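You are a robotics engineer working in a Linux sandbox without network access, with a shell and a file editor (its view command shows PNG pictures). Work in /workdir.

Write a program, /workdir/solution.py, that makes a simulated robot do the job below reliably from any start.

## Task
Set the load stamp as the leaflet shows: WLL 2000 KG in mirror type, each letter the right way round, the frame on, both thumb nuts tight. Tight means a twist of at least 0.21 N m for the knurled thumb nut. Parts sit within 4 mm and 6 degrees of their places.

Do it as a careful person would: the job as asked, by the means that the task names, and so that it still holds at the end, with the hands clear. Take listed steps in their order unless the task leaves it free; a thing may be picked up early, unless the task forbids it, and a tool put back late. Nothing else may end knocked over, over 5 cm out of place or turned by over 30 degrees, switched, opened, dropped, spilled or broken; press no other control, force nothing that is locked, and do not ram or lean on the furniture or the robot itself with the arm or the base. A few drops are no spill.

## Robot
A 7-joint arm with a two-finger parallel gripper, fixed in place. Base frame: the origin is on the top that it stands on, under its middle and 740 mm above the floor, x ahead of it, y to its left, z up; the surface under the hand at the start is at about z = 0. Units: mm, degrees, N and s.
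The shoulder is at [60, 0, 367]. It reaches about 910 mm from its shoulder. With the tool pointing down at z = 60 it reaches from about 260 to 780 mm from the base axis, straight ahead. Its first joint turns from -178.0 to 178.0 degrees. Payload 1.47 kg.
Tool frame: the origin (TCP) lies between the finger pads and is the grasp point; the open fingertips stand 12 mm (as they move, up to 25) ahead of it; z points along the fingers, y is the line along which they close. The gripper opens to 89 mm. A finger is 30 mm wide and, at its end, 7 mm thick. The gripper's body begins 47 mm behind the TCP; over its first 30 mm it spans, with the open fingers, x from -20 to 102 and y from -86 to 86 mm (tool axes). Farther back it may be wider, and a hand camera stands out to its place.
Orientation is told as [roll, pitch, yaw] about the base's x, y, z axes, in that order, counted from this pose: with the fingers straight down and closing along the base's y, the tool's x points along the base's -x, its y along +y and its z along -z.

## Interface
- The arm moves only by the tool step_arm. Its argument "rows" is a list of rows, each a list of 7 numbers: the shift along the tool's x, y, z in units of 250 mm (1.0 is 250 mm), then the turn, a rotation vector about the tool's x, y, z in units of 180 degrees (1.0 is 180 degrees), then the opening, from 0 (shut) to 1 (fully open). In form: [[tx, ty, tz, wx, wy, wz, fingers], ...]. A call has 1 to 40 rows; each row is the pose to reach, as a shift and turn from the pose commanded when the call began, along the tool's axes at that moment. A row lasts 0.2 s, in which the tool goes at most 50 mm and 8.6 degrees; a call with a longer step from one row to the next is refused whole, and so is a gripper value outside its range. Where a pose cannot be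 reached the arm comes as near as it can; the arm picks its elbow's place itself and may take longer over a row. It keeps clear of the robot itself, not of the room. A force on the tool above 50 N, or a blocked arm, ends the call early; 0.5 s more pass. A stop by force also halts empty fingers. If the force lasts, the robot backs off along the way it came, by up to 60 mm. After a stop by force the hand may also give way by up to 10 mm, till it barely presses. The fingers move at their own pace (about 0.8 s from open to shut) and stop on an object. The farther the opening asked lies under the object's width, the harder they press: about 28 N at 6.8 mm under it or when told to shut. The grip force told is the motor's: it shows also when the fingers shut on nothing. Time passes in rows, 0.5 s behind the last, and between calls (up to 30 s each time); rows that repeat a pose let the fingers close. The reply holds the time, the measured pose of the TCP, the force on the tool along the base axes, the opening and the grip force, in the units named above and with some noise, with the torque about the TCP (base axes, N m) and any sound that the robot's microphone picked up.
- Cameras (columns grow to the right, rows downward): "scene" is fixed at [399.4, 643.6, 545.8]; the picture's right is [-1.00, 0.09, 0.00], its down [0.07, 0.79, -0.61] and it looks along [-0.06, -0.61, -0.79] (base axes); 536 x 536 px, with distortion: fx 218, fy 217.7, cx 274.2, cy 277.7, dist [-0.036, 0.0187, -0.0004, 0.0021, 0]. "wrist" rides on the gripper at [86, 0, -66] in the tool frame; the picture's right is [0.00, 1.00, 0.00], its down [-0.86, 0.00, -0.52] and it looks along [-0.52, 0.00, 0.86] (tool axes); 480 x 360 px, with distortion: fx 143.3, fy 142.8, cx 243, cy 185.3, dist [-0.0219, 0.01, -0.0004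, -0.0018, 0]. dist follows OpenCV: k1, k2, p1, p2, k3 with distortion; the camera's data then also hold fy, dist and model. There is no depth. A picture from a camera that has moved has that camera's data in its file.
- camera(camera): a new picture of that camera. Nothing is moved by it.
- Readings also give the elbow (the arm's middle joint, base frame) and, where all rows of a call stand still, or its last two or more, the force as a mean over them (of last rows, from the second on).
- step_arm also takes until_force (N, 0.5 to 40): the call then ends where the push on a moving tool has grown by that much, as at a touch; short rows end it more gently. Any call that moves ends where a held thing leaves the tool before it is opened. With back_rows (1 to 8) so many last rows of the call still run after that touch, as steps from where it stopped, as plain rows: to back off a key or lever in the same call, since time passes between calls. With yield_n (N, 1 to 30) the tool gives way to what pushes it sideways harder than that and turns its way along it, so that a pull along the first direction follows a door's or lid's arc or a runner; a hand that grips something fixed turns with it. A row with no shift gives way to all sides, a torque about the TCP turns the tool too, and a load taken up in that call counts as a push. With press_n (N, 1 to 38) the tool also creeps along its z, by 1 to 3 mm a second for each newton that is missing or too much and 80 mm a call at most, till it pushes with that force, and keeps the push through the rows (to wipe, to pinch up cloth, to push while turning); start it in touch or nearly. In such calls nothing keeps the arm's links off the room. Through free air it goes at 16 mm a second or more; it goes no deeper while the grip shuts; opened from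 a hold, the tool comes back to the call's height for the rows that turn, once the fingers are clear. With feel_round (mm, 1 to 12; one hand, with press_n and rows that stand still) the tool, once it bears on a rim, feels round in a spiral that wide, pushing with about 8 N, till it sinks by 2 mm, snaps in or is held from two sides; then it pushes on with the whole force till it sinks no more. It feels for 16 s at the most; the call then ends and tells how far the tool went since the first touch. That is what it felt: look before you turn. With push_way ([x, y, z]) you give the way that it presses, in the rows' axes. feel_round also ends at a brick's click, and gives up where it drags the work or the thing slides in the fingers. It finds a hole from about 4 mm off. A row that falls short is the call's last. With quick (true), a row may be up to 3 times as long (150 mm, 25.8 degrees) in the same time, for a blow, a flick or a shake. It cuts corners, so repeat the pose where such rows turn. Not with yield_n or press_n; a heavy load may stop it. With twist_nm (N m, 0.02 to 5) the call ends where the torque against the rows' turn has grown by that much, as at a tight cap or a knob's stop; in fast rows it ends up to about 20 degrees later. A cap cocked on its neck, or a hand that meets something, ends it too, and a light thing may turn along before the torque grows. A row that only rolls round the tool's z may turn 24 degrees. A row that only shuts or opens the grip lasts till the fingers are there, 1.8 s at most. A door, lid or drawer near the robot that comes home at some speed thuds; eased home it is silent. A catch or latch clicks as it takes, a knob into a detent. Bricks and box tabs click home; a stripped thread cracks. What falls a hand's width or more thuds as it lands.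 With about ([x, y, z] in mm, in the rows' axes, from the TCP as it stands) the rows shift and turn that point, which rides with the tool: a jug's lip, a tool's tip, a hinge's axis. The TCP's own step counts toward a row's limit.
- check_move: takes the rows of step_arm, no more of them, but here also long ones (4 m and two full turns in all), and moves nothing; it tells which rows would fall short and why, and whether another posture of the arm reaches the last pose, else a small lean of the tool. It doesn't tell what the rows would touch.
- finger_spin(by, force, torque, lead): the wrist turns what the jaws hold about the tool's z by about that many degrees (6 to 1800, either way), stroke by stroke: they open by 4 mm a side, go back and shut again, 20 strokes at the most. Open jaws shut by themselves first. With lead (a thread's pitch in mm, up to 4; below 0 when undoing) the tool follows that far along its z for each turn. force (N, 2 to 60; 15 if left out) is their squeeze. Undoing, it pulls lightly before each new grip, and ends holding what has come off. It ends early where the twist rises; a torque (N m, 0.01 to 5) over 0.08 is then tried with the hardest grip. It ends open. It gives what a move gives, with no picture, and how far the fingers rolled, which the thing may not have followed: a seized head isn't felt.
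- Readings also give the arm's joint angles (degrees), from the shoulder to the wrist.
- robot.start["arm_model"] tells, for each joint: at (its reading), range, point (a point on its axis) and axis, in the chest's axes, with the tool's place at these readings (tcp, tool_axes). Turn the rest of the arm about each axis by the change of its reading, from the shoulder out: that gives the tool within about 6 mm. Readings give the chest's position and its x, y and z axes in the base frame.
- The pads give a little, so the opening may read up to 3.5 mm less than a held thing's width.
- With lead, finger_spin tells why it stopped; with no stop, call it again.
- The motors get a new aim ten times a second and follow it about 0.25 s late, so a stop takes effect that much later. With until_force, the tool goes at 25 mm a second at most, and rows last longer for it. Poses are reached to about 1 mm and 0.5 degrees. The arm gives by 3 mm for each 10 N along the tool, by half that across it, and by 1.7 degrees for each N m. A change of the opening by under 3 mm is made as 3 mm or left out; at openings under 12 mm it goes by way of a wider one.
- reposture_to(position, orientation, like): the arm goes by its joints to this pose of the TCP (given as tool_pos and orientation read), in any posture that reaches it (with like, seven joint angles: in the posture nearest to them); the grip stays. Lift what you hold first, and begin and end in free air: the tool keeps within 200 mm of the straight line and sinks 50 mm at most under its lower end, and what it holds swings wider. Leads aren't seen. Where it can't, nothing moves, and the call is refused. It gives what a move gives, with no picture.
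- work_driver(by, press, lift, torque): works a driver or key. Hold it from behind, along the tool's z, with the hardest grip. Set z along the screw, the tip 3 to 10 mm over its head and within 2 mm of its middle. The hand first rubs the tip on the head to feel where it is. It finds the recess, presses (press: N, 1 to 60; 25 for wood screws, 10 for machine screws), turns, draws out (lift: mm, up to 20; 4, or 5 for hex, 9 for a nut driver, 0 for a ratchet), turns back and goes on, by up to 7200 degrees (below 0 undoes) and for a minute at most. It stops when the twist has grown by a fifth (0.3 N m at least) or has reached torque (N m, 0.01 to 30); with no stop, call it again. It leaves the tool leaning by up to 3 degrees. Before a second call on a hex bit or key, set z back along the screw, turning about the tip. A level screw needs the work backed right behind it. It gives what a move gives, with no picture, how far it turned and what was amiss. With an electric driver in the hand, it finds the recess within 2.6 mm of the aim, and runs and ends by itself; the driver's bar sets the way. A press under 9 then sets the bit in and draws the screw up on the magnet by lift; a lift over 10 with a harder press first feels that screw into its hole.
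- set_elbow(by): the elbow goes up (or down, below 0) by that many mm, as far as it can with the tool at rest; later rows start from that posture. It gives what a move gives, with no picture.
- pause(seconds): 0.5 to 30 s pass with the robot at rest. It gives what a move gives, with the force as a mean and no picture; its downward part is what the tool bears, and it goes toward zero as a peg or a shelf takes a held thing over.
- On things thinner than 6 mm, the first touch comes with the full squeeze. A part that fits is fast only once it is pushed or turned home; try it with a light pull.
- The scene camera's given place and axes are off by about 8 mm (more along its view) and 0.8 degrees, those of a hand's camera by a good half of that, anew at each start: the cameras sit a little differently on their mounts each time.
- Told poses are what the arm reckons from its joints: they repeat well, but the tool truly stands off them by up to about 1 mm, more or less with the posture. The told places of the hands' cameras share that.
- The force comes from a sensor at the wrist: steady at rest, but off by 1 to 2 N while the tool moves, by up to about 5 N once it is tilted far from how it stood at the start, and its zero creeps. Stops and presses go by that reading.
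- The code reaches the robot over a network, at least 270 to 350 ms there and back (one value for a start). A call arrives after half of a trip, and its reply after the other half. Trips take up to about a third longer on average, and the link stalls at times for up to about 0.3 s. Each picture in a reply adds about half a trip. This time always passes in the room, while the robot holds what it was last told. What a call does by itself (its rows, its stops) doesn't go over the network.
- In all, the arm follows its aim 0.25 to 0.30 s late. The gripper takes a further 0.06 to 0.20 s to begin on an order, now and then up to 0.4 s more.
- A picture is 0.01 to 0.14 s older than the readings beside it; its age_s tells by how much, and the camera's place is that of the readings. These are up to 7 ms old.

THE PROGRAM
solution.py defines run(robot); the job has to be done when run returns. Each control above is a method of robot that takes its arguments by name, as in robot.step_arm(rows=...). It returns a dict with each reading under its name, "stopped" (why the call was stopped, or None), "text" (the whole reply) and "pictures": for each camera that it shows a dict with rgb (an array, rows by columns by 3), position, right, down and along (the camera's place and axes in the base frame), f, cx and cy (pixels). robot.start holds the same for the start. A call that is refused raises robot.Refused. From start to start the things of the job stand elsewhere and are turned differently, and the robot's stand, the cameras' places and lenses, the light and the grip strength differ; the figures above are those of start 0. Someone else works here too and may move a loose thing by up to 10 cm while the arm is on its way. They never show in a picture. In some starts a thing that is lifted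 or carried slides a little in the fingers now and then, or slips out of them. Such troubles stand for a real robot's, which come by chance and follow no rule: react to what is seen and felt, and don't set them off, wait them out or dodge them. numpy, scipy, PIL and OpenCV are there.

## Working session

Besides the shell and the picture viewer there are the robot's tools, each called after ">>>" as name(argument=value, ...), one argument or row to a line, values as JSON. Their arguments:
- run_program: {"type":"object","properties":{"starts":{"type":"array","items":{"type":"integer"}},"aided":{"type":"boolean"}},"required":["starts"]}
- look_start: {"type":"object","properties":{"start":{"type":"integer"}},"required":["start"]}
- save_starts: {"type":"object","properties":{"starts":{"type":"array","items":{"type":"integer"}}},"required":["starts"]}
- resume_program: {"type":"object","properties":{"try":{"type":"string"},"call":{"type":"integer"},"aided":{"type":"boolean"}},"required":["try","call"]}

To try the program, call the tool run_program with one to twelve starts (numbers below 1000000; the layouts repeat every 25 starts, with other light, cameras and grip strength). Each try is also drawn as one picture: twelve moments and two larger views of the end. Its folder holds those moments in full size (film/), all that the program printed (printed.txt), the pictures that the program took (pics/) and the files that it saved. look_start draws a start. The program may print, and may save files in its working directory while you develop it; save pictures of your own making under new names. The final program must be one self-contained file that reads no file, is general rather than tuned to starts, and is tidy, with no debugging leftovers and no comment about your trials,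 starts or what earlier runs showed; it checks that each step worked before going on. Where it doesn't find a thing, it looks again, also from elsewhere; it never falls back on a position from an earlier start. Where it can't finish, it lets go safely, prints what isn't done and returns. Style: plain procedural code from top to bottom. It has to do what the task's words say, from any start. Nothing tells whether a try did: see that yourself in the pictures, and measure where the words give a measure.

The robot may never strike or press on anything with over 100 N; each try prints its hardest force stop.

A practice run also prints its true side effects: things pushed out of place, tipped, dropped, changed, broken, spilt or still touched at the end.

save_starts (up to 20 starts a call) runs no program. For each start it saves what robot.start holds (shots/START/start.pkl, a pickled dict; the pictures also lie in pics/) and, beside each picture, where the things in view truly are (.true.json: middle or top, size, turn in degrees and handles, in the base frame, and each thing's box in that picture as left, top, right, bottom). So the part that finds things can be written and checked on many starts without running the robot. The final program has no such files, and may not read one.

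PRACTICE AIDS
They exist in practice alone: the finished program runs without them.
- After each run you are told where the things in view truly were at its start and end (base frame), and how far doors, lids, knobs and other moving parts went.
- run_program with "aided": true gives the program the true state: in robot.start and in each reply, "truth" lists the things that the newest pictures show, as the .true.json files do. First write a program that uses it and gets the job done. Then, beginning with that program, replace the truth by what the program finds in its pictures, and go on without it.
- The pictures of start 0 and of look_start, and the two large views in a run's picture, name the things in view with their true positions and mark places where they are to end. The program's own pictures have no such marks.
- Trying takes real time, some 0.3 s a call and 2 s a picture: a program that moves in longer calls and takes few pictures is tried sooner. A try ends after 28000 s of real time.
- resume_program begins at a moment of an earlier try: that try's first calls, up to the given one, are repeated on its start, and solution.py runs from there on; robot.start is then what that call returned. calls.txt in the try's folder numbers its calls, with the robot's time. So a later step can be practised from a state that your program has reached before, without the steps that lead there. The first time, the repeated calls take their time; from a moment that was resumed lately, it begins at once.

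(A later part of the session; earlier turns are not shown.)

>>> run_program(
  starts=[730,731,732,733,734,735,736,737,738,739,740,741],
)

```text
start 730: the program ran to its end; ended at 1860 s after 687 calls; force stops 0; side effects: none; picture: runs/034_start730/film.png
truly, at the start (base frame, mm): letter w block middle [276.0, -208.0, 24.0], turned 84.0 degrees; letter l block middle [483.0, -71.0, 15.0], turned 179.0 degrees; letter l block middle [226.0, -81.0, 24.0], turned 84.0 degrees; blank block middle [589.0, 228.0, 20.0], turned 24.0 degrees; figure two block middle [710.0, 92.0, 15.0], turned 166.0 degrees; zero block middle [153.0, -233.0, 24.0], turned -11.0 degrees; zero block middle [491.0, 426.0, 13.0], turned -160.0 degrees; zero block middle [187.0, -102.0, 24.0], turned -138.0 degrees; kilogram block middle [267.0, -134.0, 24.0], turned 37.0 degrees; clamp frame middle [272.0, 163.0, 24.0], turned -109.0 degrees; knurled thumb nut middle [603.0, 61.0, 7.0], turned -137.0 degrees; knurled thumb nut middle [361.0, -57.0, 7.0], turned -114.0 degrees; leaflet middle [584.0, -156.0, 133.0], turned -134.0 degrees; type holder middle [398.0, 7.0, 22.0], turned -134.0 degrees; type board middle [218.0, -190.0, 11.0], turned -135.0 degrees; letter t block middle [229.0, -258.0, 24.0], turned -141.0 degrees
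truly, at the end (base frame, mm): letter w block middle [310.0, -13.0, 30.0], turned -134.0 degrees; letter l block middle [325.0, 1.0, 30.0], turned -134.0 degrees; letter l block middle [336.0, 13.0, 30.0], turned -134.0 degrees; blank block middle [346.0, 23.0, 26.0], turned 46.0 degrees; figure two block middle [356.0, 33.0, 30.0], turned -134.0 degrees; zero block middle [369.0, 46.0, 30.0], turned -134.0 degrees; zero block middle [395.0, 74.0, 30.0], turned -134.0 degrees; zero block middle [382.0, 60.0, 30.0], turned 46.0 degrees; kilogram block middle [413.0, 92.0, 30.0], turned -134.0 degrees; clamp frame middle [364.0, 41.0, 25.0], turned -134.0 degrees; knurled thumb nut middle [273.0, -52.0, 34.0], turned 43.0 degrees; knurled thumb nut middle [453.0, 133.0, 35.0], turned 7.0 degrees; type holder middle [398.0, 7.0, 22.0], turned -134.0 degrees; type board middle [218.0, -190.0, 11.0], turned -135.0 degrees; letter t block middle [229.0, -258.0, 24.0], turned -141.0 degrees; frame rest middle [272.0, 163.0, 11.0], turned -109.0 degrees
The stamp is set and both nuts are tight.

start 731: the program ran to its end; ended at 1580 s after 649 calls; force stops 0; side effects: none; picture: runs/034_start731/film.png
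truly, at the start (base frame, mm): letter w block middle [418.0, -68.0, 15.0], turned -99.0 degrees; letter l block middle [229.0, 491.0, 15.0], turned -3.0 degrees; letter l block middle [309.0, 41.0, 24.0], turned 59.0 degrees; blank block middle [464.0, 513.0, 6.0], turned 98.0 degrees; figure two block middle [315.0, 751.0, 15.0], turned 160.0 degrees; zero block middle [375.0, 185.0, 10.0], turned 104.0 degrees; zero block middle [465.0, 622.0, 24.0], turned 9.0 degrees; zero block middle [246.0, 382.0, 15.0], turned 135.0 degrees; kilogram block middle [337.0, 96.0, 24.0], turned -105.0 degrees; clamp frame middle [123.0, 333.0, 24.0], turned -107.0 degrees; knurled thumb nut middle [463.0, 394.0, 7.0], turned -103.0 degrees; knurled thumb nut middle [495.0, 283.0, 7.0], turned -169.0 degrees; letter t block middle [420.0, 30.0, 24.0], turned -99.0 degrees; type board middle [367.0, 73.0, 11.0], turned -93.0 degrees; type holder middle [382.0, 343.0, 22.0], turned -93.0 degrees; leaflet middle [640.0, 352.0, 133.0], turned -93.0 degrees
truly, at the end (base frame, mm): letter w block middle [328.0, 270.0, 30.0], turned -93.0 degrees; letter l block middle [329.0, 291.0, 30.0], turned -93.0 degrees; letter l block middle [330.0, 307.0, 30.0], turned -93.0 degrees; blank block middle [331.0, 321.0, 26.0], turned -93.0 degrees; figure two block middle [332.0, 336.0, 30.0], turned -93.0 degrees; zero block middle [335.0, 392.0, 30.0], turned -93.0 degrees; zero block middle [334.0, 373.0, 30.0], turned -93.0 degrees; zero block middle [333.0, 354.0, 30.0], turned -93.0 degrees; kilogram block middle [337.0, 417.0, 30.0], turned -93.0 degrees; clamp frame middle [333.0, 345.0, 25.0], turned -93.0 degrees; knurled thumb nut middle [325.0, 217.0, 34.0], turned 106.0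 degrees; knurled thumb nut middle [340.0, 475.0, 35.0], turned -127.0 degrees; type holder middle [381.0, 343.0, 22.0], turned -93.0 degrees; type board middle [367.0, 73.0, 11.0], turned -93.0 degrees; frame rest middle [123.0, 333.0, 11.0], turned -107.0 degrees; leaflet middle [640.0, 352.0, 133.0], turned -93.0 degrees
The stamp is set and both nuts are tight.

start 732: the program ran to its end; ended at 1909 s after 763 calls; force stops 0; side effects: none; picture: runs/034_start732/film.png
truly, at the start (base frame, mm): letter w block middle [290.0, 153.0, 24.0], turned -1.0 degrees; letter l block middle [724.0, -453.0, 24.0], turned 94.0 degrees; letter l block middle [342.0, -213.0, 15.0], turned -125.0 degrees; blank block middle [630.0, -157.0, 11.0], turned -94.0 degrees; figure two block middle [469.0, -377.0, 15.0], turned 176.0 degrees; zero block middle [327.0, 211.0, 19.0], turned -137.0 degrees; zero block middle [762.0, -413.0, 24.0], turned -96.0 degrees; zero block middle [152.0, -77.0, 15.0], turned 154.0 degrees; kilogram block middle [490.0, -17.0, 15.0], turned 35.0 degrees; clamp frame middle [692.0, -100.0, 24.0], turned 128.0 degrees; knurled thumb nut middle [460.0, -225.0, 7.0], turned 138.0 degrees; knurled thumb nut middle [340.0, -87.0, 7.0], turned 140.0 degrees; type holder middle [447.0, -171.0, 22.0], turned 128.0 degrees; leaflet middle [261.0, -329.0, 133.0], turned 128.0 degrees; figure four block middle [570.0, -407.0, 24.0], turned 127.0 degrees; frame rest middle [692.0, -100.0, 11.0], turned 128.0 degrees
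truly, at the end (base frame, mm): letter w block middle [438.0, -81.0, 30.0], turned 128.0 degrees; letter l block middle [451.0, -98.0, 30.0], turned 128.0 degrees; letter l block middle [461.0, -110.0, 30.0], turned 128.0 degrees; blank block middle [470.0, -121.0, 26.0], turned 128.0 degrees; figure two block middle [479.0, -133.0, 30.0], turned 128.0 degrees; zero block middle [491.0, -147.0, 30.0], turned 128.0 degrees; zero block middle [502.0, -162.0, 30.0], turned 128.0 degrees; kilogram block middle [530.0, -197.0, 30.0], turned 128.0 degrees; clamp frame middle [485.0, -141.0, 25.0], turned 128.0 degrees; knurled thumb nut middle [406.0, -39.0, 34.0], turned 19.0 degrees; knurled thumb nut middle [565.0, -242.0, 35.0], turned 155.0 degrees; type holder middle [447.0, -171.0, 22.0], turned 128.0 degrees; type board middle [304.0, 100.0, 11.0], turned 104.0 degrees; letter t block middle [241.0, 126.0, 24.0], turned 98.0 degrees; frame rest middle [692.0, -100.0, 11.0], turned 128.0 degrees; leaflet middle [261.0, -329.0, 133.0], turned 128.0 degrees
Trouble in setting block 2 (L): the L has slipped in the fingers.
The stamp is set and both nuts are tight.

start 733: the program ran to its end; ended at 1501 s after 615 calls; force stops 0; side effects: none; picture: runs/034_start733/film.png
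truly, at the start (base frame, mm): letter w block middle [174.0, -364.0, 15.0], turned -142.0 degrees; letter l block middle [558.0, 126.0, 24.0], turned 81.0 degrees; letter l block middle [347.0, -314.0, 24.0], turned 119.0 degrees; blank block middle [811.0, 173.0, 11.0], turned 86.0 degrees; figure two block middle [668.0, 338.0, 15.0], turned -74.0 degrees; zero block middle [74.0, -259.0, 15.0], turned 6.0 degrees; zero block middle [711.0, 83.0, 24.0], turned 14.0 degrees; zero block middle [468.0, -228.0, 15.0], turned 166.0 degrees; kilogram block middle [332.0, -196.0, 24.0], turned -22.0 degrees; clamp frame middle [264.0, 43.0, 24.0], turned -148.0 degrees; knurled thumb nut middle [571.0, -130.0, 7.0], turned 97.0 degrees; knurled thumb nut middle [504.0, -140.0, 7.0], turned -152.0 degrees; type holder middle [471.0, -66.0, 22.0], turned -136.0 degrees; leaflet middle [597.0, -302.0, 133.0], turned -137.0 degrees; figure four block middle [676.0, 41.0, 24.0], turned -126.0 degrees; frame rest middle [264.0, 43.0, 11.0], turned -148.0 degrees
truly, at the end (base frame, mm): letter w block middle [383.0, -84.0, 30.0], turned -136.0 degrees; letter l block middle [398.0, -69.0, 30.0], turned -136.0 degrees; letter l block middle [409.0, -58.0, 30.0], turned -136.0 degrees; blank block middle [419.0, -48.0, 26.0], turned -136.0 degrees; figure two block middle [430.0, -38.0, 30.0], turned -136.0 degrees; zero block middle [470.0, 1.0, 30.0], turned 44.0 degrees; zero block middle [443.0, -25.0, 30.0], turned 44.0 degrees; zero block middle [457.0, -12.0, 30.0], turned 44.0 degrees; kilogram block middle [489.0, 19.0, 30.0], turned -136.0 degrees; clamp frame middle [438.0, -32.0, 25.0], turned -136.0 degrees; knurled thumb nut middle [344.0, -120.0, 34.0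], turned -89.0 degrees; knurled thumb nut middle [530.0, 59.0, 35.0], turned -102.0 degrees; type holder middle [471.0, -66.0, 22.0], turned -136.0 degrees; type board middle [278.0, -247.0, 11.0], turned -138.0 degrees; frame rest middle [265.0, 43.0, 11.0], turned -148.0 degrees; letter t block middle [285.0, -315.0, 24.0], turned -144.0 degrees
The stamp is set and both nuts are tight.

start 734: the program ran to its end; ended at 1667 s after 688 calls; force stops 0; side effects: none; picture: runs/034_start734/film.png
truly, at the start (base frame, mm): letter w block middle [199.0, -156.0, 24.0], turned 137.0 degrees; letter l block middle [569.0, 323.0, 24.0], turned 7.0 degrees; letter l block middle [597.0, 0.0, 15.0], turned -68.0 degrees; blank block middle [613.0, 294.0, 20.0], turned 163.0 degrees; figure two block middle [653.0, 421.0, 20.0], turned -2.0 degrees; zero block middle [219.0, -287.0, 15.0], turned -154.0 degrees; zero block middle [790.0, 345.0, 10.0], turned -149.0 degrees; zero block middle [280.0, -138.0, 24.0], turned -101.0 degrees; kilogram block middle [465.0, -125.0, 15.0], turned -35.0 degrees; clamp frame middle [334.0, 205.0, 24.0], turned -145.0 degrees; knurled thumb nut middle [671.0, 99.0, 7.0], turned 165.0 degrees; knurled thumb nut middle [476.0, -57.0, 7.0], turned -171.0 degrees; leaflet middle [641.0, -157.0, 133.0], turned -138.0 degrees; letter t block middle [290.0, -229.0, 24.0], turned -146.0 degrees; type board middle [286.0, -161.0, 11.0], turned -141.0 degrees; type holder middle [469.0, 31.0, 22.0], turned -138.0 degrees
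truly, at the end (base frame, mm): letter w block middle [381.0, 16.0, 30.0], turned -138.0 degrees; letter l block middle [408.0, 41.0, 30.0], turned -138.0 degrees; letter l block middle [396.0, 30.0, 30.0], turned -138.0 degrees; blank block middle [418.0, 50.0, 26.0], turned -138.0 degrees; figure two block middle [429.0, 60.0, 30.0], turned -138.0 degrees; zero block middle [442.0, 72.0, 30.0], turned 42.0 degrees; zero block middle [470.0, 98.0, 30.0], turned -138.0 degrees; zero block middle [456.0, 85.0, 30.0], turned 42.0 degrees; kilogram block middle [489.0, 115.0, 30.0], turned -137.0 degrees; clamp frame middle [436.0, 66.0, 25.0], turned -138.0 degrees; knurled thumb nut middle [341.0, -20.0, 34.0], turned 18.0 degrees; knurled thumb nut middle [532.0, 154.0, 35.0], turned -83.0 degrees; type holder middle [469.0, 31.0, 22.0], turned -138.0 degrees; type board middle [286.0, -161.0, 11.0], turned -141.0 degrees; letter t block middle [290.0, -229.0, 24.0], turned -146.0 degrees; frame rest middle [334.0, 204.0, 11.0], turned -145.0 degrees
Trouble in setting block 8 (0): the fingers did not close on the 2.
The stamp is set and both nuts are tight.

start 735: the program ran to its end; ended at 1779 s after 720 calls; force stops 0; side effects: none; picture: runs/034_start735/film.png
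truly, at the start (base frame, mm): letter w block middle [218.0, -73.0, 24.0], turned 44.0 degrees; letter l block middle [593.0, 95.0, 15.0], turned 165.0 degrees; letter l block middle [351.0, -141.0, 24.0], turned -54.0 degrees; blank block middle [348.0, 142.0, 11.0], turned 106.0 degrees; figure two block middle [441.0, 393.0, 15.0], turned -134.0 degrees; zero block middle [163.0, -244.0, 15.0], turned 135.0 degrees; zero block middle [584.0, 479.0, 15.0], turned -143.0 degrees; zero block middle [244.0, -141.0, 24.0], turned -103.0 degrees; kilogram block middle [248.0, -233.0, 20.0], turned 169.0 degrees; clamp frame middle [252.0, 217.0, 24.0], turned -149.0 degrees; knurled thumb nut middle [549.0, 42.0, 7.0], turned 49.0 degrees; knurled thumb nut middle [488.0, -29.0, 7.0], turned -92.0 degrees; type holder middle [440.0, 80.0, 22.0], turned -129.0 degrees; figure four block middle [627.0, 225.0, 24.0], turned -122.0 degrees; leaflet middle [638.0, -79.0, 133.0], turned -129.0 degrees; frame rest middle [252.0, 217.0, 11.0], turned -149.0 degrees
truly, at the end (base frame, mm): letter w block middle [354.0, 52.0, 30.0], turned -129.0 degrees; letter l block middle [367.0, 68.0, 30.0], turned -129.0 degrees; letter l block middle [377.0, 81.0, 30.0], turned -129.0 degrees; blank block middle [386.0, 92.0, 26.0], turned -129.0 degrees; figure two block middle [395.0, 103.0, 30.0], turned -129.0 degrees; zero block middle [419.0, 132.0, 30.0], turned 51.0 degrees; zero block middle [407.0, 117.0, 30.0], turned -129.0 degrees; zero block middle [431.0, 147.0, 30.0], turned 51.0 degrees; kilogram block middle [447.0, 167.0, 30.0], turned -129.0 degrees; clamp frame middle [402.0, 110.0, 25.0], turned -129.0 degrees; knurled thumb nut middle [320.0, 11.0, 34.0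], turned -102.0 degrees; knurled thumb nut middle [483.0, 211.0, 35.0], turned -21.0 degrees; type holder middle [440.0, 80.0, 22.0], turned -129.0 degrees; type board middle [260.0, -113.0, 11.0], turned -126.0 degrees; letter t block middle [281.0, -178.0, 24.0], turned -132.0 degrees; frame rest middle [252.0, 217.0, 11.0], turned -149.0 degrees
Trouble in setting block 5 (2): the 2 has slipped in the fingers.
Trouble in tightening the second nut: the nut has slipped in the fingers.
The stamp is set and both nuts are tight.

start 736: the program ran to its end; ended at 1803 s after 696 calls; force stops 0; side effects: none; picture: runs/034_start736/film.png
truly, at the start (base frame, mm): letter w block middle [151.0, -257.0, 15.0], turned -78.0 degrees; letter l block middle [423.0, 315.0, 15.0], turned -24.0 degrees; letter l block middle [328.0, 81.0, 15.0], turned -120.0 degrees; blank block middle [764.0, 250.0, 11.0], turned 170.0 degrees; figure two block middle [765.0, 184.0, 24.0], turned -132.0 degrees; zero block middle [109.0, -184.0, 10.0], turned 24.0 degrees; zero block middle [696.0, 233.0, 24.0], turned -41.0 degrees; zero block middle [266.0, -171.0, 24.0], turned 39.0 degrees; kilogram block middle [337.0, -169.0, 24.0], turned 76.0 degrees; clamp frame middle [266.0, 130.0, 24.0], turned -129.0 degrees; knurled thumb nut middle [555.0, -55.0, 7.0], turned -174.0 degrees; knurled thumb nut middle [455.0, -133.0, 7.0], turned 173.0 degrees; type holder middle [446.0, 12.0, 22.0], turned -136.0 degrees; leaflet middle [639.0, -165.0, 133.0], turned -136.0 degrees; type board middle [246.0, -160.0, 11.0], turned -133.0 degrees; frame rest middle [266.0, 130.0, 11.0], turned -129.0 degrees
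truly, at the end (base frame, mm): letter w block middle [356.0, -4.0, 30.0], turned -137.0 degrees; letter l block middle [372.0, 10.0, 30.0], turned -137.0 degrees; letter l block middle [383.0, 21.0, 30.0], turned -137.0 degrees; blank block middle [394.0, 31.0, 26.0], turned 43.0 degrees; figure two block middle [404.0, 41.0, 30.0], turned -137.0 degrees; zero block middle [445.0, 80.0, 30.0], turned 43.0 degrees; zero block middle [417.0, 54.0, 30.0], turned 43.0 degrees; zero block middle [431.0, 67.0, 30.0], turned -137.0 degrees; kilogram block middle [464.0, 97.0, 30.0], turned -137.0 degrees; clamp frame middle [412.0, 47.0, 25.0], turned -137.0 degrees; knurled thumb nut middle [506.0, 136.0, 35.0], turned -136.0 degrees; knurled thumb nut middle [318.0, -40.0, 34.0], turned 31.0 degrees; type holder middle [445.0, 12.0, 22.0], turned -137.0 degrees; type board middle [246.0, -160.0, 11.0], turned -133.0 degrees; frame rest middle [266.0, 130.0, 11.0], turned -129.0 degrees; letter t block middle [259.0, -227.0, 24.0], turned -139.0 degrees
The stamp is set and both nuts are tight.

start 737: the program ran to its end; ended at 1974 s after 774 calls; force stops 0; side effects: none; picture: runs/034_start737/film.png
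truly, at the start (base frame, mm): letter w block middle [340.0, -6.0, 24.0], turned 53.0 degrees; letter l block middle [316.0, 651.0, 24.0], turned 69.0 degrees; letter l block middle [208.0, -98.0, 15.0], turned 85.0 degrees; blank block middle [322.0, 606.0, 20.0], turned 166.0 degrees; figure two block middle [241.0, 572.0, 15.0], turned -124.0 degrees; zero block middle [334.0, -101.0, 15.0], turned 50.0 degrees; zero block middle [420.0, 551.0, 24.0], turned 7.0 degrees; zero block middle [488.0, 217.0, 15.0], turned -104.0 degrees; kilogram block middle [554.0, 3.0, 15.0], turned -113.0 degrees; clamp frame middle [145.0, 359.0, 24.0], turned -106.0 degrees; knurled thumb nut middle [510.0, 389.0, 7.0], turned -12.0 degrees; knurled thumb nut middle [481.0, 139.0, 7.0], turned -107.0 degrees; type holder middle [386.0, 295.0, 22.0], turned -96.0 degrees; leaflet middle [639.0, 268.0, 133.0], turned -96.0 degrees; type board middle [358.0, 27.0, 11.0], turned -96.0 degrees; letter t block middle [408.0, -19.0, 24.0], turned -102.0 degrees
truly, at the end (base frame, mm): letter w block middle [328.0, 225.0, 30.0], turned -96.0 degrees; letter l block middle [331.0, 246.0, 30.0], turned -96.0 degrees; letter l block middle [333.0, 262.0, 30.0], turned -96.0 degrees; blank block middle [334.0, 276.0, 26.0], turned -96.0 degrees; figure two block middle [336.0, 290.0, 30.0], turned -96.0 degrees; zero block middle [340.0, 327.0, 30.0], turned 84.0 degrees; zero block middle [342.0, 346.0, 30.0], turned -96.0 degrees; zero block middle [338.0, 308.0, 30.0], turned -96.0 degrees; kilogram block middle [345.0, 372.0, 30.0], turned -96.0 degrees; clamp frame middle [337.0, 300.0, 25.0], turned -96.0 degrees; knurled thumb nut middle [323.0, 172.0, 34.0], turned -165.0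 degrees; type holder middle [386.0, 295.0, 22.0], turned -96.0 degrees; type board middle [358.0, 27.0, 11.0], turned -96.0 degrees; letter t block middle [408.0, -19.0, 24.0], turned -102.0 degrees; frame rest middle [145.0, 359.0, 11.0], turned -106.0 degrees; leaflet middle [639.0, 268.0, 133.0], turned -96.0 degrees
Trouble in setting block 2 (L): the L has slipped in the fingers.
The stamp is set and both nuts are tight.

start 738: the program ran to its end; ended at 1559 s after 627 calls; force stops 0; side effects: none; picture: runs/034_start738/film.png
truly, at the start (base frame, mm): letter w block middle [251.0, 16.0, 24.0], turned -115.0 degrees; letter l block middle [224.0, 706.0, 24.0], turned -89.0 degrees; letter l block middle [382.0, 8.0, 19.0], turned 174.0 degrees; blank block middle [129.0, 544.0, 11.0], turned 105.0 degrees; figure two block middle [343.0, 773.0, 15.0], turned 177.0 degrees; zero block middle [362.0, 169.0, 24.0], turned -175.0 degrees; zero block middle [66.0, 497.0, 15.0], turned 38.0 degrees; zero block middle [232.0, 115.0, 24.0], turned -26.0 degrees; kilogram block middle [353.0, -68.0, 15.0], turned 93.0 degrees; clamp frame middle [70.0, 316.0, 24.0], turned -89.0 degrees; knurled thumb nut middle [432.0, 431.0, 7.0], turned -168.0 degrees; knurled thumb nut middle [422.0, 290.0, 7.0], turned -116.0 degrees; frame rest middle [70.0, 316.0, 11.0], turned -89.0 degrees
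truly, at the end (base frame, mm): letter w block middle [269.0, 293.0, 30.0], turned -91.0 degrees; letter l block middle [270.0, 330.0, 30.0], turned -91.0 degrees; letter l block middle [270.0, 314.0, 30.0], turned -91.0 degrees; blank block middle [271.0, 344.0, 26.0], turned -91.0 degrees; figure two block middle [271.0, 359.0, 30.0], turned -91.0 degrees; zero block middle [271.0, 377.0, 30.0], turned -91.0 degrees; zero block middle [271.0, 396.0, 30.0], turned -91.0 degrees; zero block middle [272.0, 415.0, 30.0], turned -91.0 degrees; kilogram block middle [273.0, 441.0, 30.0], turned -91.0 degrees; clamp frame middle [272.0, 369.0, 25.0], turned -91.0 degrees; knurled thumb nut middle [268.0, 240.0, 34.0], turned 47.0 degrees; knurled thumb nut middle [274.0, 498.0, 35.0], turned -25.0 degrees; type holder middle [320.0, 368.0, 22.0], turned -91.0 degrees; type board middle [316.0, 104.0, 11.0], turned -86.0 degrees; letter t block middle [373.0, 68.0, 24.0], turned -92.0 degrees; frame rest middle [70.0, 316.0, 11.0], turned -89.0 degrees
The stamp is set and both nuts are tight.

start 739: the program ran to its end; ended at 1795 s after 716 calls; force stops 0; side effects: none; picture: runs/034_start739/film.png
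truly, at the start (base frame, mm): letter w block middle [716.0, -185.0, 24.0], turned -160.0 degrees; letter l block middle [275.0, -103.0, 15.0], turned 58.0 degrees; letter l block middle [609.0, -327.0, 24.0], turned -138.0 degrees; blank block middle [499.0, 51.0, 11.0], turned 105.0 degrees; figure two block middle [372.0, -195.0, 15.0], turned -56.0 degrees; zero block middle [597.0, -39.0, 15.0], turned 2.0 degrees; zero block middle [383.0, 224.0, 15.0], turned 82.0 degrees; zero block middle [814.0, -335.0, 15.0], turned 87.0 degrees; kilogram block middle [612.0, -218.0, 24.0], turned 140.0 degrees; clamp frame middle [262.0, -219.0, 24.0], turned -42.0 degrees; knurled thumb nut middle [471.0, -6.0, 7.0], turned -25.0 degrees; knurled thumb nut middle [558.0, 0.0, 7.0], turned -80.0 degrees; type holder middle [465.0, -80.0, 22.0], turned -42.0 degrees; leaflet middle [635.0, 109.0, 133.0], turned -42.0 degrees; figure four block middle [331.0, 115.0, 24.0], turned -35.0 degrees; type board middle [265.0, 101.0, 11.0], turned -42.0 degrees
truly, at the end (base frame, mm): letter w block middle [489.0, -168.0, 30.0], turned -41.0 degrees; letter l block middle [461.0, -144.0, 30.0], turned -41.0 degrees; letter l block middle [473.0, -154.0, 30.0], turned -41.0 degrees; blank block middle [450.0, -134.0, 26.0], turned 139.0 degrees; figure two block middle [439.0, -125.0, 30.0], turned -41.0 degrees; zero block middle [425.0, -113.0, 30.0], turned 139.0 degrees; zero block middle [397.0, -88.0, 30.0], turned -41.0 degrees; zero block middle [411.0, -100.0, 30.0], turned -41.0 degrees; kilogram block middle [378.0, -71.0, 30.0], turned -42.0 degrees; clamp frame middle [432.0, -118.0, 25.0], turned -42.0 degrees; knurled thumb nut middle [528.0, -203.0, 34.0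], turned -164.0 degrees; knurled thumb nut middle [334.0, -33.0, 35.0], turned -38.0 degrees; type holder middle [464.0, -81.0, 22.0], turned -41.0 degrees; type board middle [673.0, -259.0, 11.0], turned -40.0 degrees; letter t block middle [739.0, -242.0, 24.0], turned -46.0 degrees; frame rest middle [262.0, -219.0, 11.0], turned -42.0 degrees
Trouble in setting block 3 (L): the L has slipped in the fingers.
Trouble in setting block 3 (L): no clear way leads to a pose.
Trouble in setting block 4 (blank): the blank has slipped in the fingers.
The stamp is set and both nuts are tight.

start 740: the program ran to its end; ended at 1544 s after 589 calls; force stops 0; side effects: none; picture: runs/034_start740/film.png
truly, at the start (base frame, mm): letter w block middle [257.0, -128.0, 13.0], turned 135.0 degrees; letter l block middle [616.0, 227.0, 24.0], turned 18.0 degrees; letter l block middle [123.0, -267.0, 24.0], turned -169.0 degrees; blank block middle [417.0, 275.0, 11.0], turned -166.0 degrees; figure two block middle [573.0, 117.0, 24.0], turned 75.0 degrees; zero block middle [210.0, -275.0, 24.0], turned -153.0 degrees; zero block middle [498.0, 152.0, 24.0], turned 147.0 degrees; zero block middle [397.0, -267.0, 15.0], turned -64.0 degrees; kilogram block middle [287.0, -441.0, 15.0], turned -34.0 degrees; clamp frame middle [278.0, 16.0, 24.0], turned -131.0 degrees; knurled thumb nut middle [532.0, -16.0, 7.0], turned -142.0 degrees; knurled thumb nut middle [341.0, -24.0, 7.0], turned 45.0 degrees
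truly, at the end (base frame, mm): letter w block middle [337.0, -107.0, 30.0], turned -136.0 degrees; letter l block middle [353.0, -92.0, 30.0], turned -136.0 degrees; letter l block middle [364.0, -81.0, 30.0], turned -136.0 degrees; blank block middle [374.0, -71.0, 26.0], turned 44.0 degrees; figure two block middle [385.0, -61.0, 30.0], turned -136.0 degrees; zero block middle [411.0, -35.0, 30.0], turned -136.0 degrees; zero block middle [398.0, -48.0, 30.0], turned 44.0 degrees; zero block middle [425.0, -22.0, 30.0], turned 44.0 degrees; kilogram block middle [443.0, -4.0, 30.0], turned -136.0 degrees; clamp frame middle [392.0, -54.0, 25.0], turned -136.0 degrees; knurled thumb nut middle [299.0, -144.0, 34.0], turned 28.0 degrees; knurled thumb nut middle [484.0, 36.0, 35.0], turned 91.0 degrees; type holder middle [426.0, -89.0, 22.0], turned -136.0 degrees; type board middle [234.0, -278.0, 11.0], turned -136.0 degrees; frame rest middle [278.0, 16.0, 11.0], turned -131.0 degrees; letter t block middle [243.0, -345.0, 24.0], turned -142.0 degrees
The stamp is set and both nuts are tight.

start 741: the program ran to its end; ended at 1618 s after 653 calls; force stops 0; side effects: none; picture: runs/034_start741/film.png
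truly, at the start (base frame, mm): letter w block middle [272.0, 205.0, 15.0], turned 145.0 degrees; letter l block middle [642.0, -186.0, 15.0], turned -94.0 degrees; letter l block middle [249.0, 144.0, 8.0], turned 140.0 degrees; blank block middle [654.0, -273.0, 20.0], turned 68.0 degrees; figure two block middle [766.0, -255.0, 15.0], turned 109.0 degrees; zero block middle [364.0, 160.0, 24.0], turned 152.0 degrees; zero block middle [513.0, -489.0, 15.0], turned 114.0 degrees; zero block middle [341.0, 92.0, 24.0], turned -39.0 degrees; kilogram block middle [385.0, -252.0, 15.0], turned -139.0 degrees; clamp frame middle [651.0, 6.0, 24.0], turned 138.0 degrees; knurled thumb nut middle [456.0, -330.0, 7.0], turned 73.0 degrees; knurled thumb nut middle [337.0, -192.0, 7.0], turned 154.0 degrees; type holder middle [459.0, -165.0, 22.0], turned 132.0 degrees; frame rest middle [651.0, 6.0, 11.0], turned 138.0 degrees; figure four block middle [571.0, -373.0, 24.0], turned 139.0 degrees; leaflet middle [290.0, -359.0, 133.0], turned 132.0 degrees
truly, at the end (base frame, mm): letter w block middle [444.0, -76.0, 30.0], turned 132.0 degrees; letter l block middle [458.0, -92.0, 30.0], turned 132.0 degrees; letter l block middle [469.0, -104.0, 30.0], turned 132.0 degrees; blank block middle [479.0, -114.0, 26.0], turned -48.0 degrees; figure two block middle [489.0, -125.0, 30.0], turned 132.0 degrees; zero block middle [501.0, -139.0, 30.0], turned 132.0 degrees; kilogram block middle [544.0, -186.0, 30.0], turned 132.0 degrees; clamp frame middle [495.0, -133.0, 25.0], turned 132.0 degrees; knurled thumb nut middle [409.0, -36.0, 34.0], turned -46.0 degrees; knurled thumb nut middle [582.0, -228.0, 35.0], turned -129.0 degrees; type holder middle [459.0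, -165.0, 22.0], turned 132.0 degrees; type board middle [330.0, 71.0, 11.0], turned 130.0 degrees; letter t block middle [262.0, 66.0, 24.0], turned 124.0 degrees; frame rest middle [651.0, 6.0, 11.0], turned 138.0 degrees; leaflet middle [290.0, -359.0, 133.0], turned 132.0 degrees; type board middle [639.0, -366.0, 11.0], turned 132.0 degrees
The stamp is set and both nuts are tight.
```

```bash
cd /workdir && md5sum solution.py && wc -l solution.py && for s in 732 737 741; do ls runs/034_start$s; ls runs/034_start$s/film; ls runs/034_start$s/pics | tail -8; cat runs/034_start$s/printed.txt; done
```

```text
c6ffdecb2050ad75e03186ffb95dfe20  solution.py
1928 solution.py
calls.txt
film
film.png
pics
printed.txt
solution.py
00_0s.png
01_54s.png
02_92s.png
03_165s.png
04_255s.png
05_433s.png
06_600s.png
07_822s.png
08_1015s.png
09_1257s.png
10_1529s.png
11_1909s.png
771_wrist.json
771_wrist.png
773_wrist.json
773_wrist.png
806_wrist.json
806_wrist.png
808_wrist.json
808_wrist.png
Trouble in setting block 2 (L): the L has slipped in the fingers.
The stamp is set and both nuts are tight.
calls.txt
film
film.png
pics
printed.txt
solution.py
00_0s.png
01_48s.png
02_88s.png
03_154s.png
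04_249s.png
05_368s.png
06_667s.png
07_876s.png
08_1095s.png
09_1349s.png
10_1647s.png
11_1974s.png
792_wrist.json
792_wrist.png
794_wrist.json
794_wrist.png
821_wrist.json
821_wrist.png
823_wrist.json
823_wrist.png
Trouble in setting block 2 (L): the L has slipped in the fingers.
The stamp is set and both nuts are tight.
calls.txt
film
film.png
pics
printed.txt
solution.py
00_0s.png
01_56s.png
02_98s.png
03_152s.png
04_239s.png
05_373s.png
06_518s.png
07_756s.png
08_886s.png
09_1096s.png
10_1341s.png
11_1618s.png
662_wrist.json
662_wrist.png
664_wrist.json
664_wrist.png
694_wrist.json
694_wrist.png
696_wrist.json
696_wrist.png
The stamp is set and both nuts are tight.
```

View /workdir/runs/034_start732/film.png

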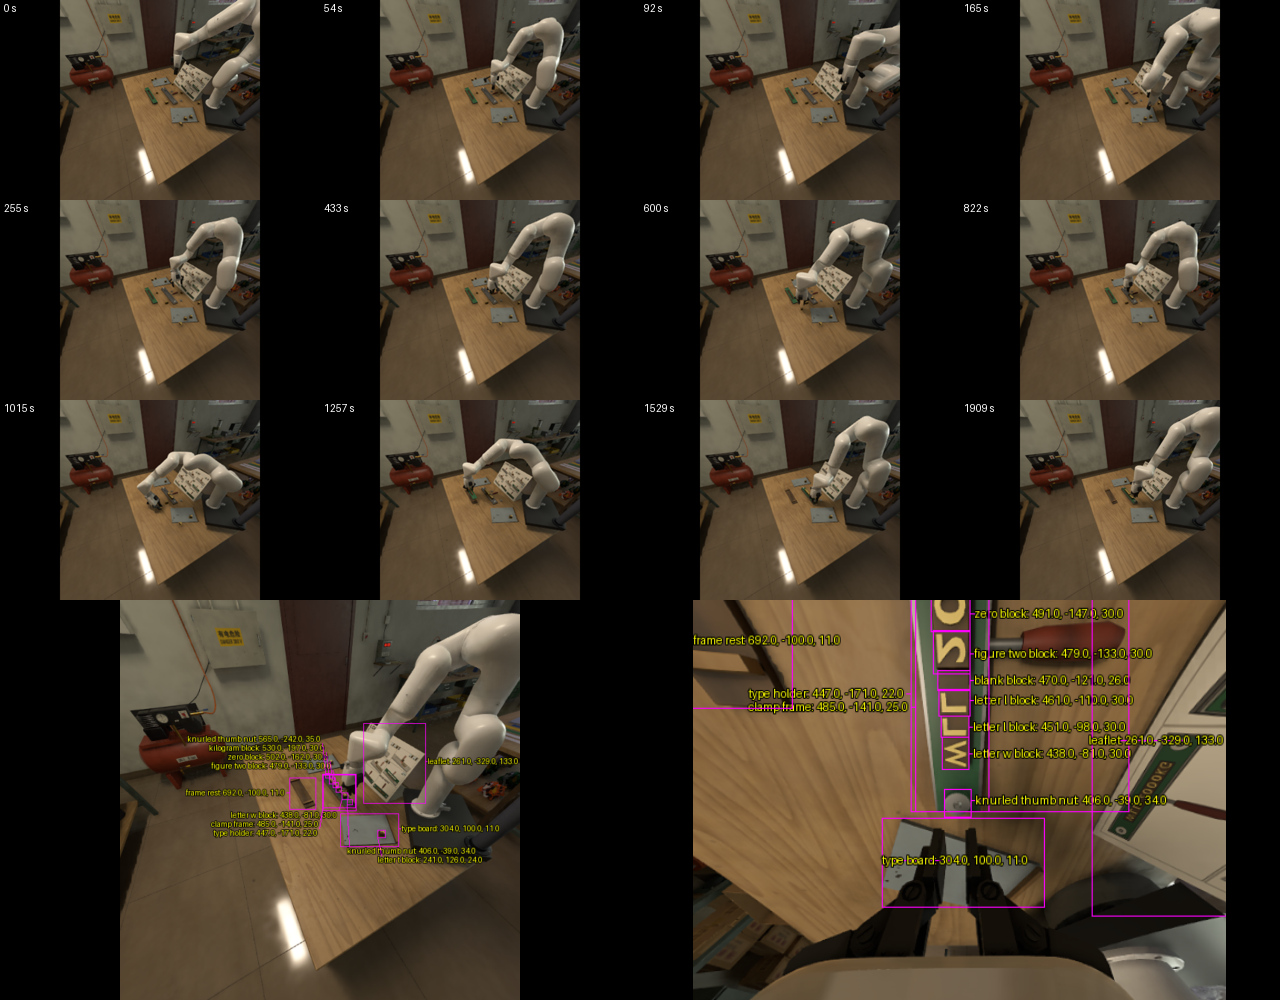

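View /workdir/runs/034_start732/pics/808_wrist.png

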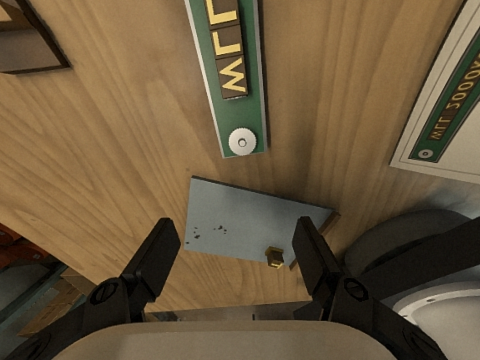

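```bash
cd /workdir && python3 -c "
import glob,cv2,numpy as np
for s in (732,737,741):
    fs=sorted(glob.glob(f'runs/034_start{s}/pics/*_wrist.png'))[-16:]
    ims=[]
    for f in fs:
        im=cv2.imread(f); cv2.putText(im,f.split('/')[-1][:3],(5,20),0,0.7,(0,255,255),2); ims.append(im)
    rows=[np.hstack(ims[i:i+4]) for i in range(0,16,4)]
    cv2.imwrite(f'/tmp/end_{s}.png',np.vstack(rows))
"
```

```text
(no output)
```

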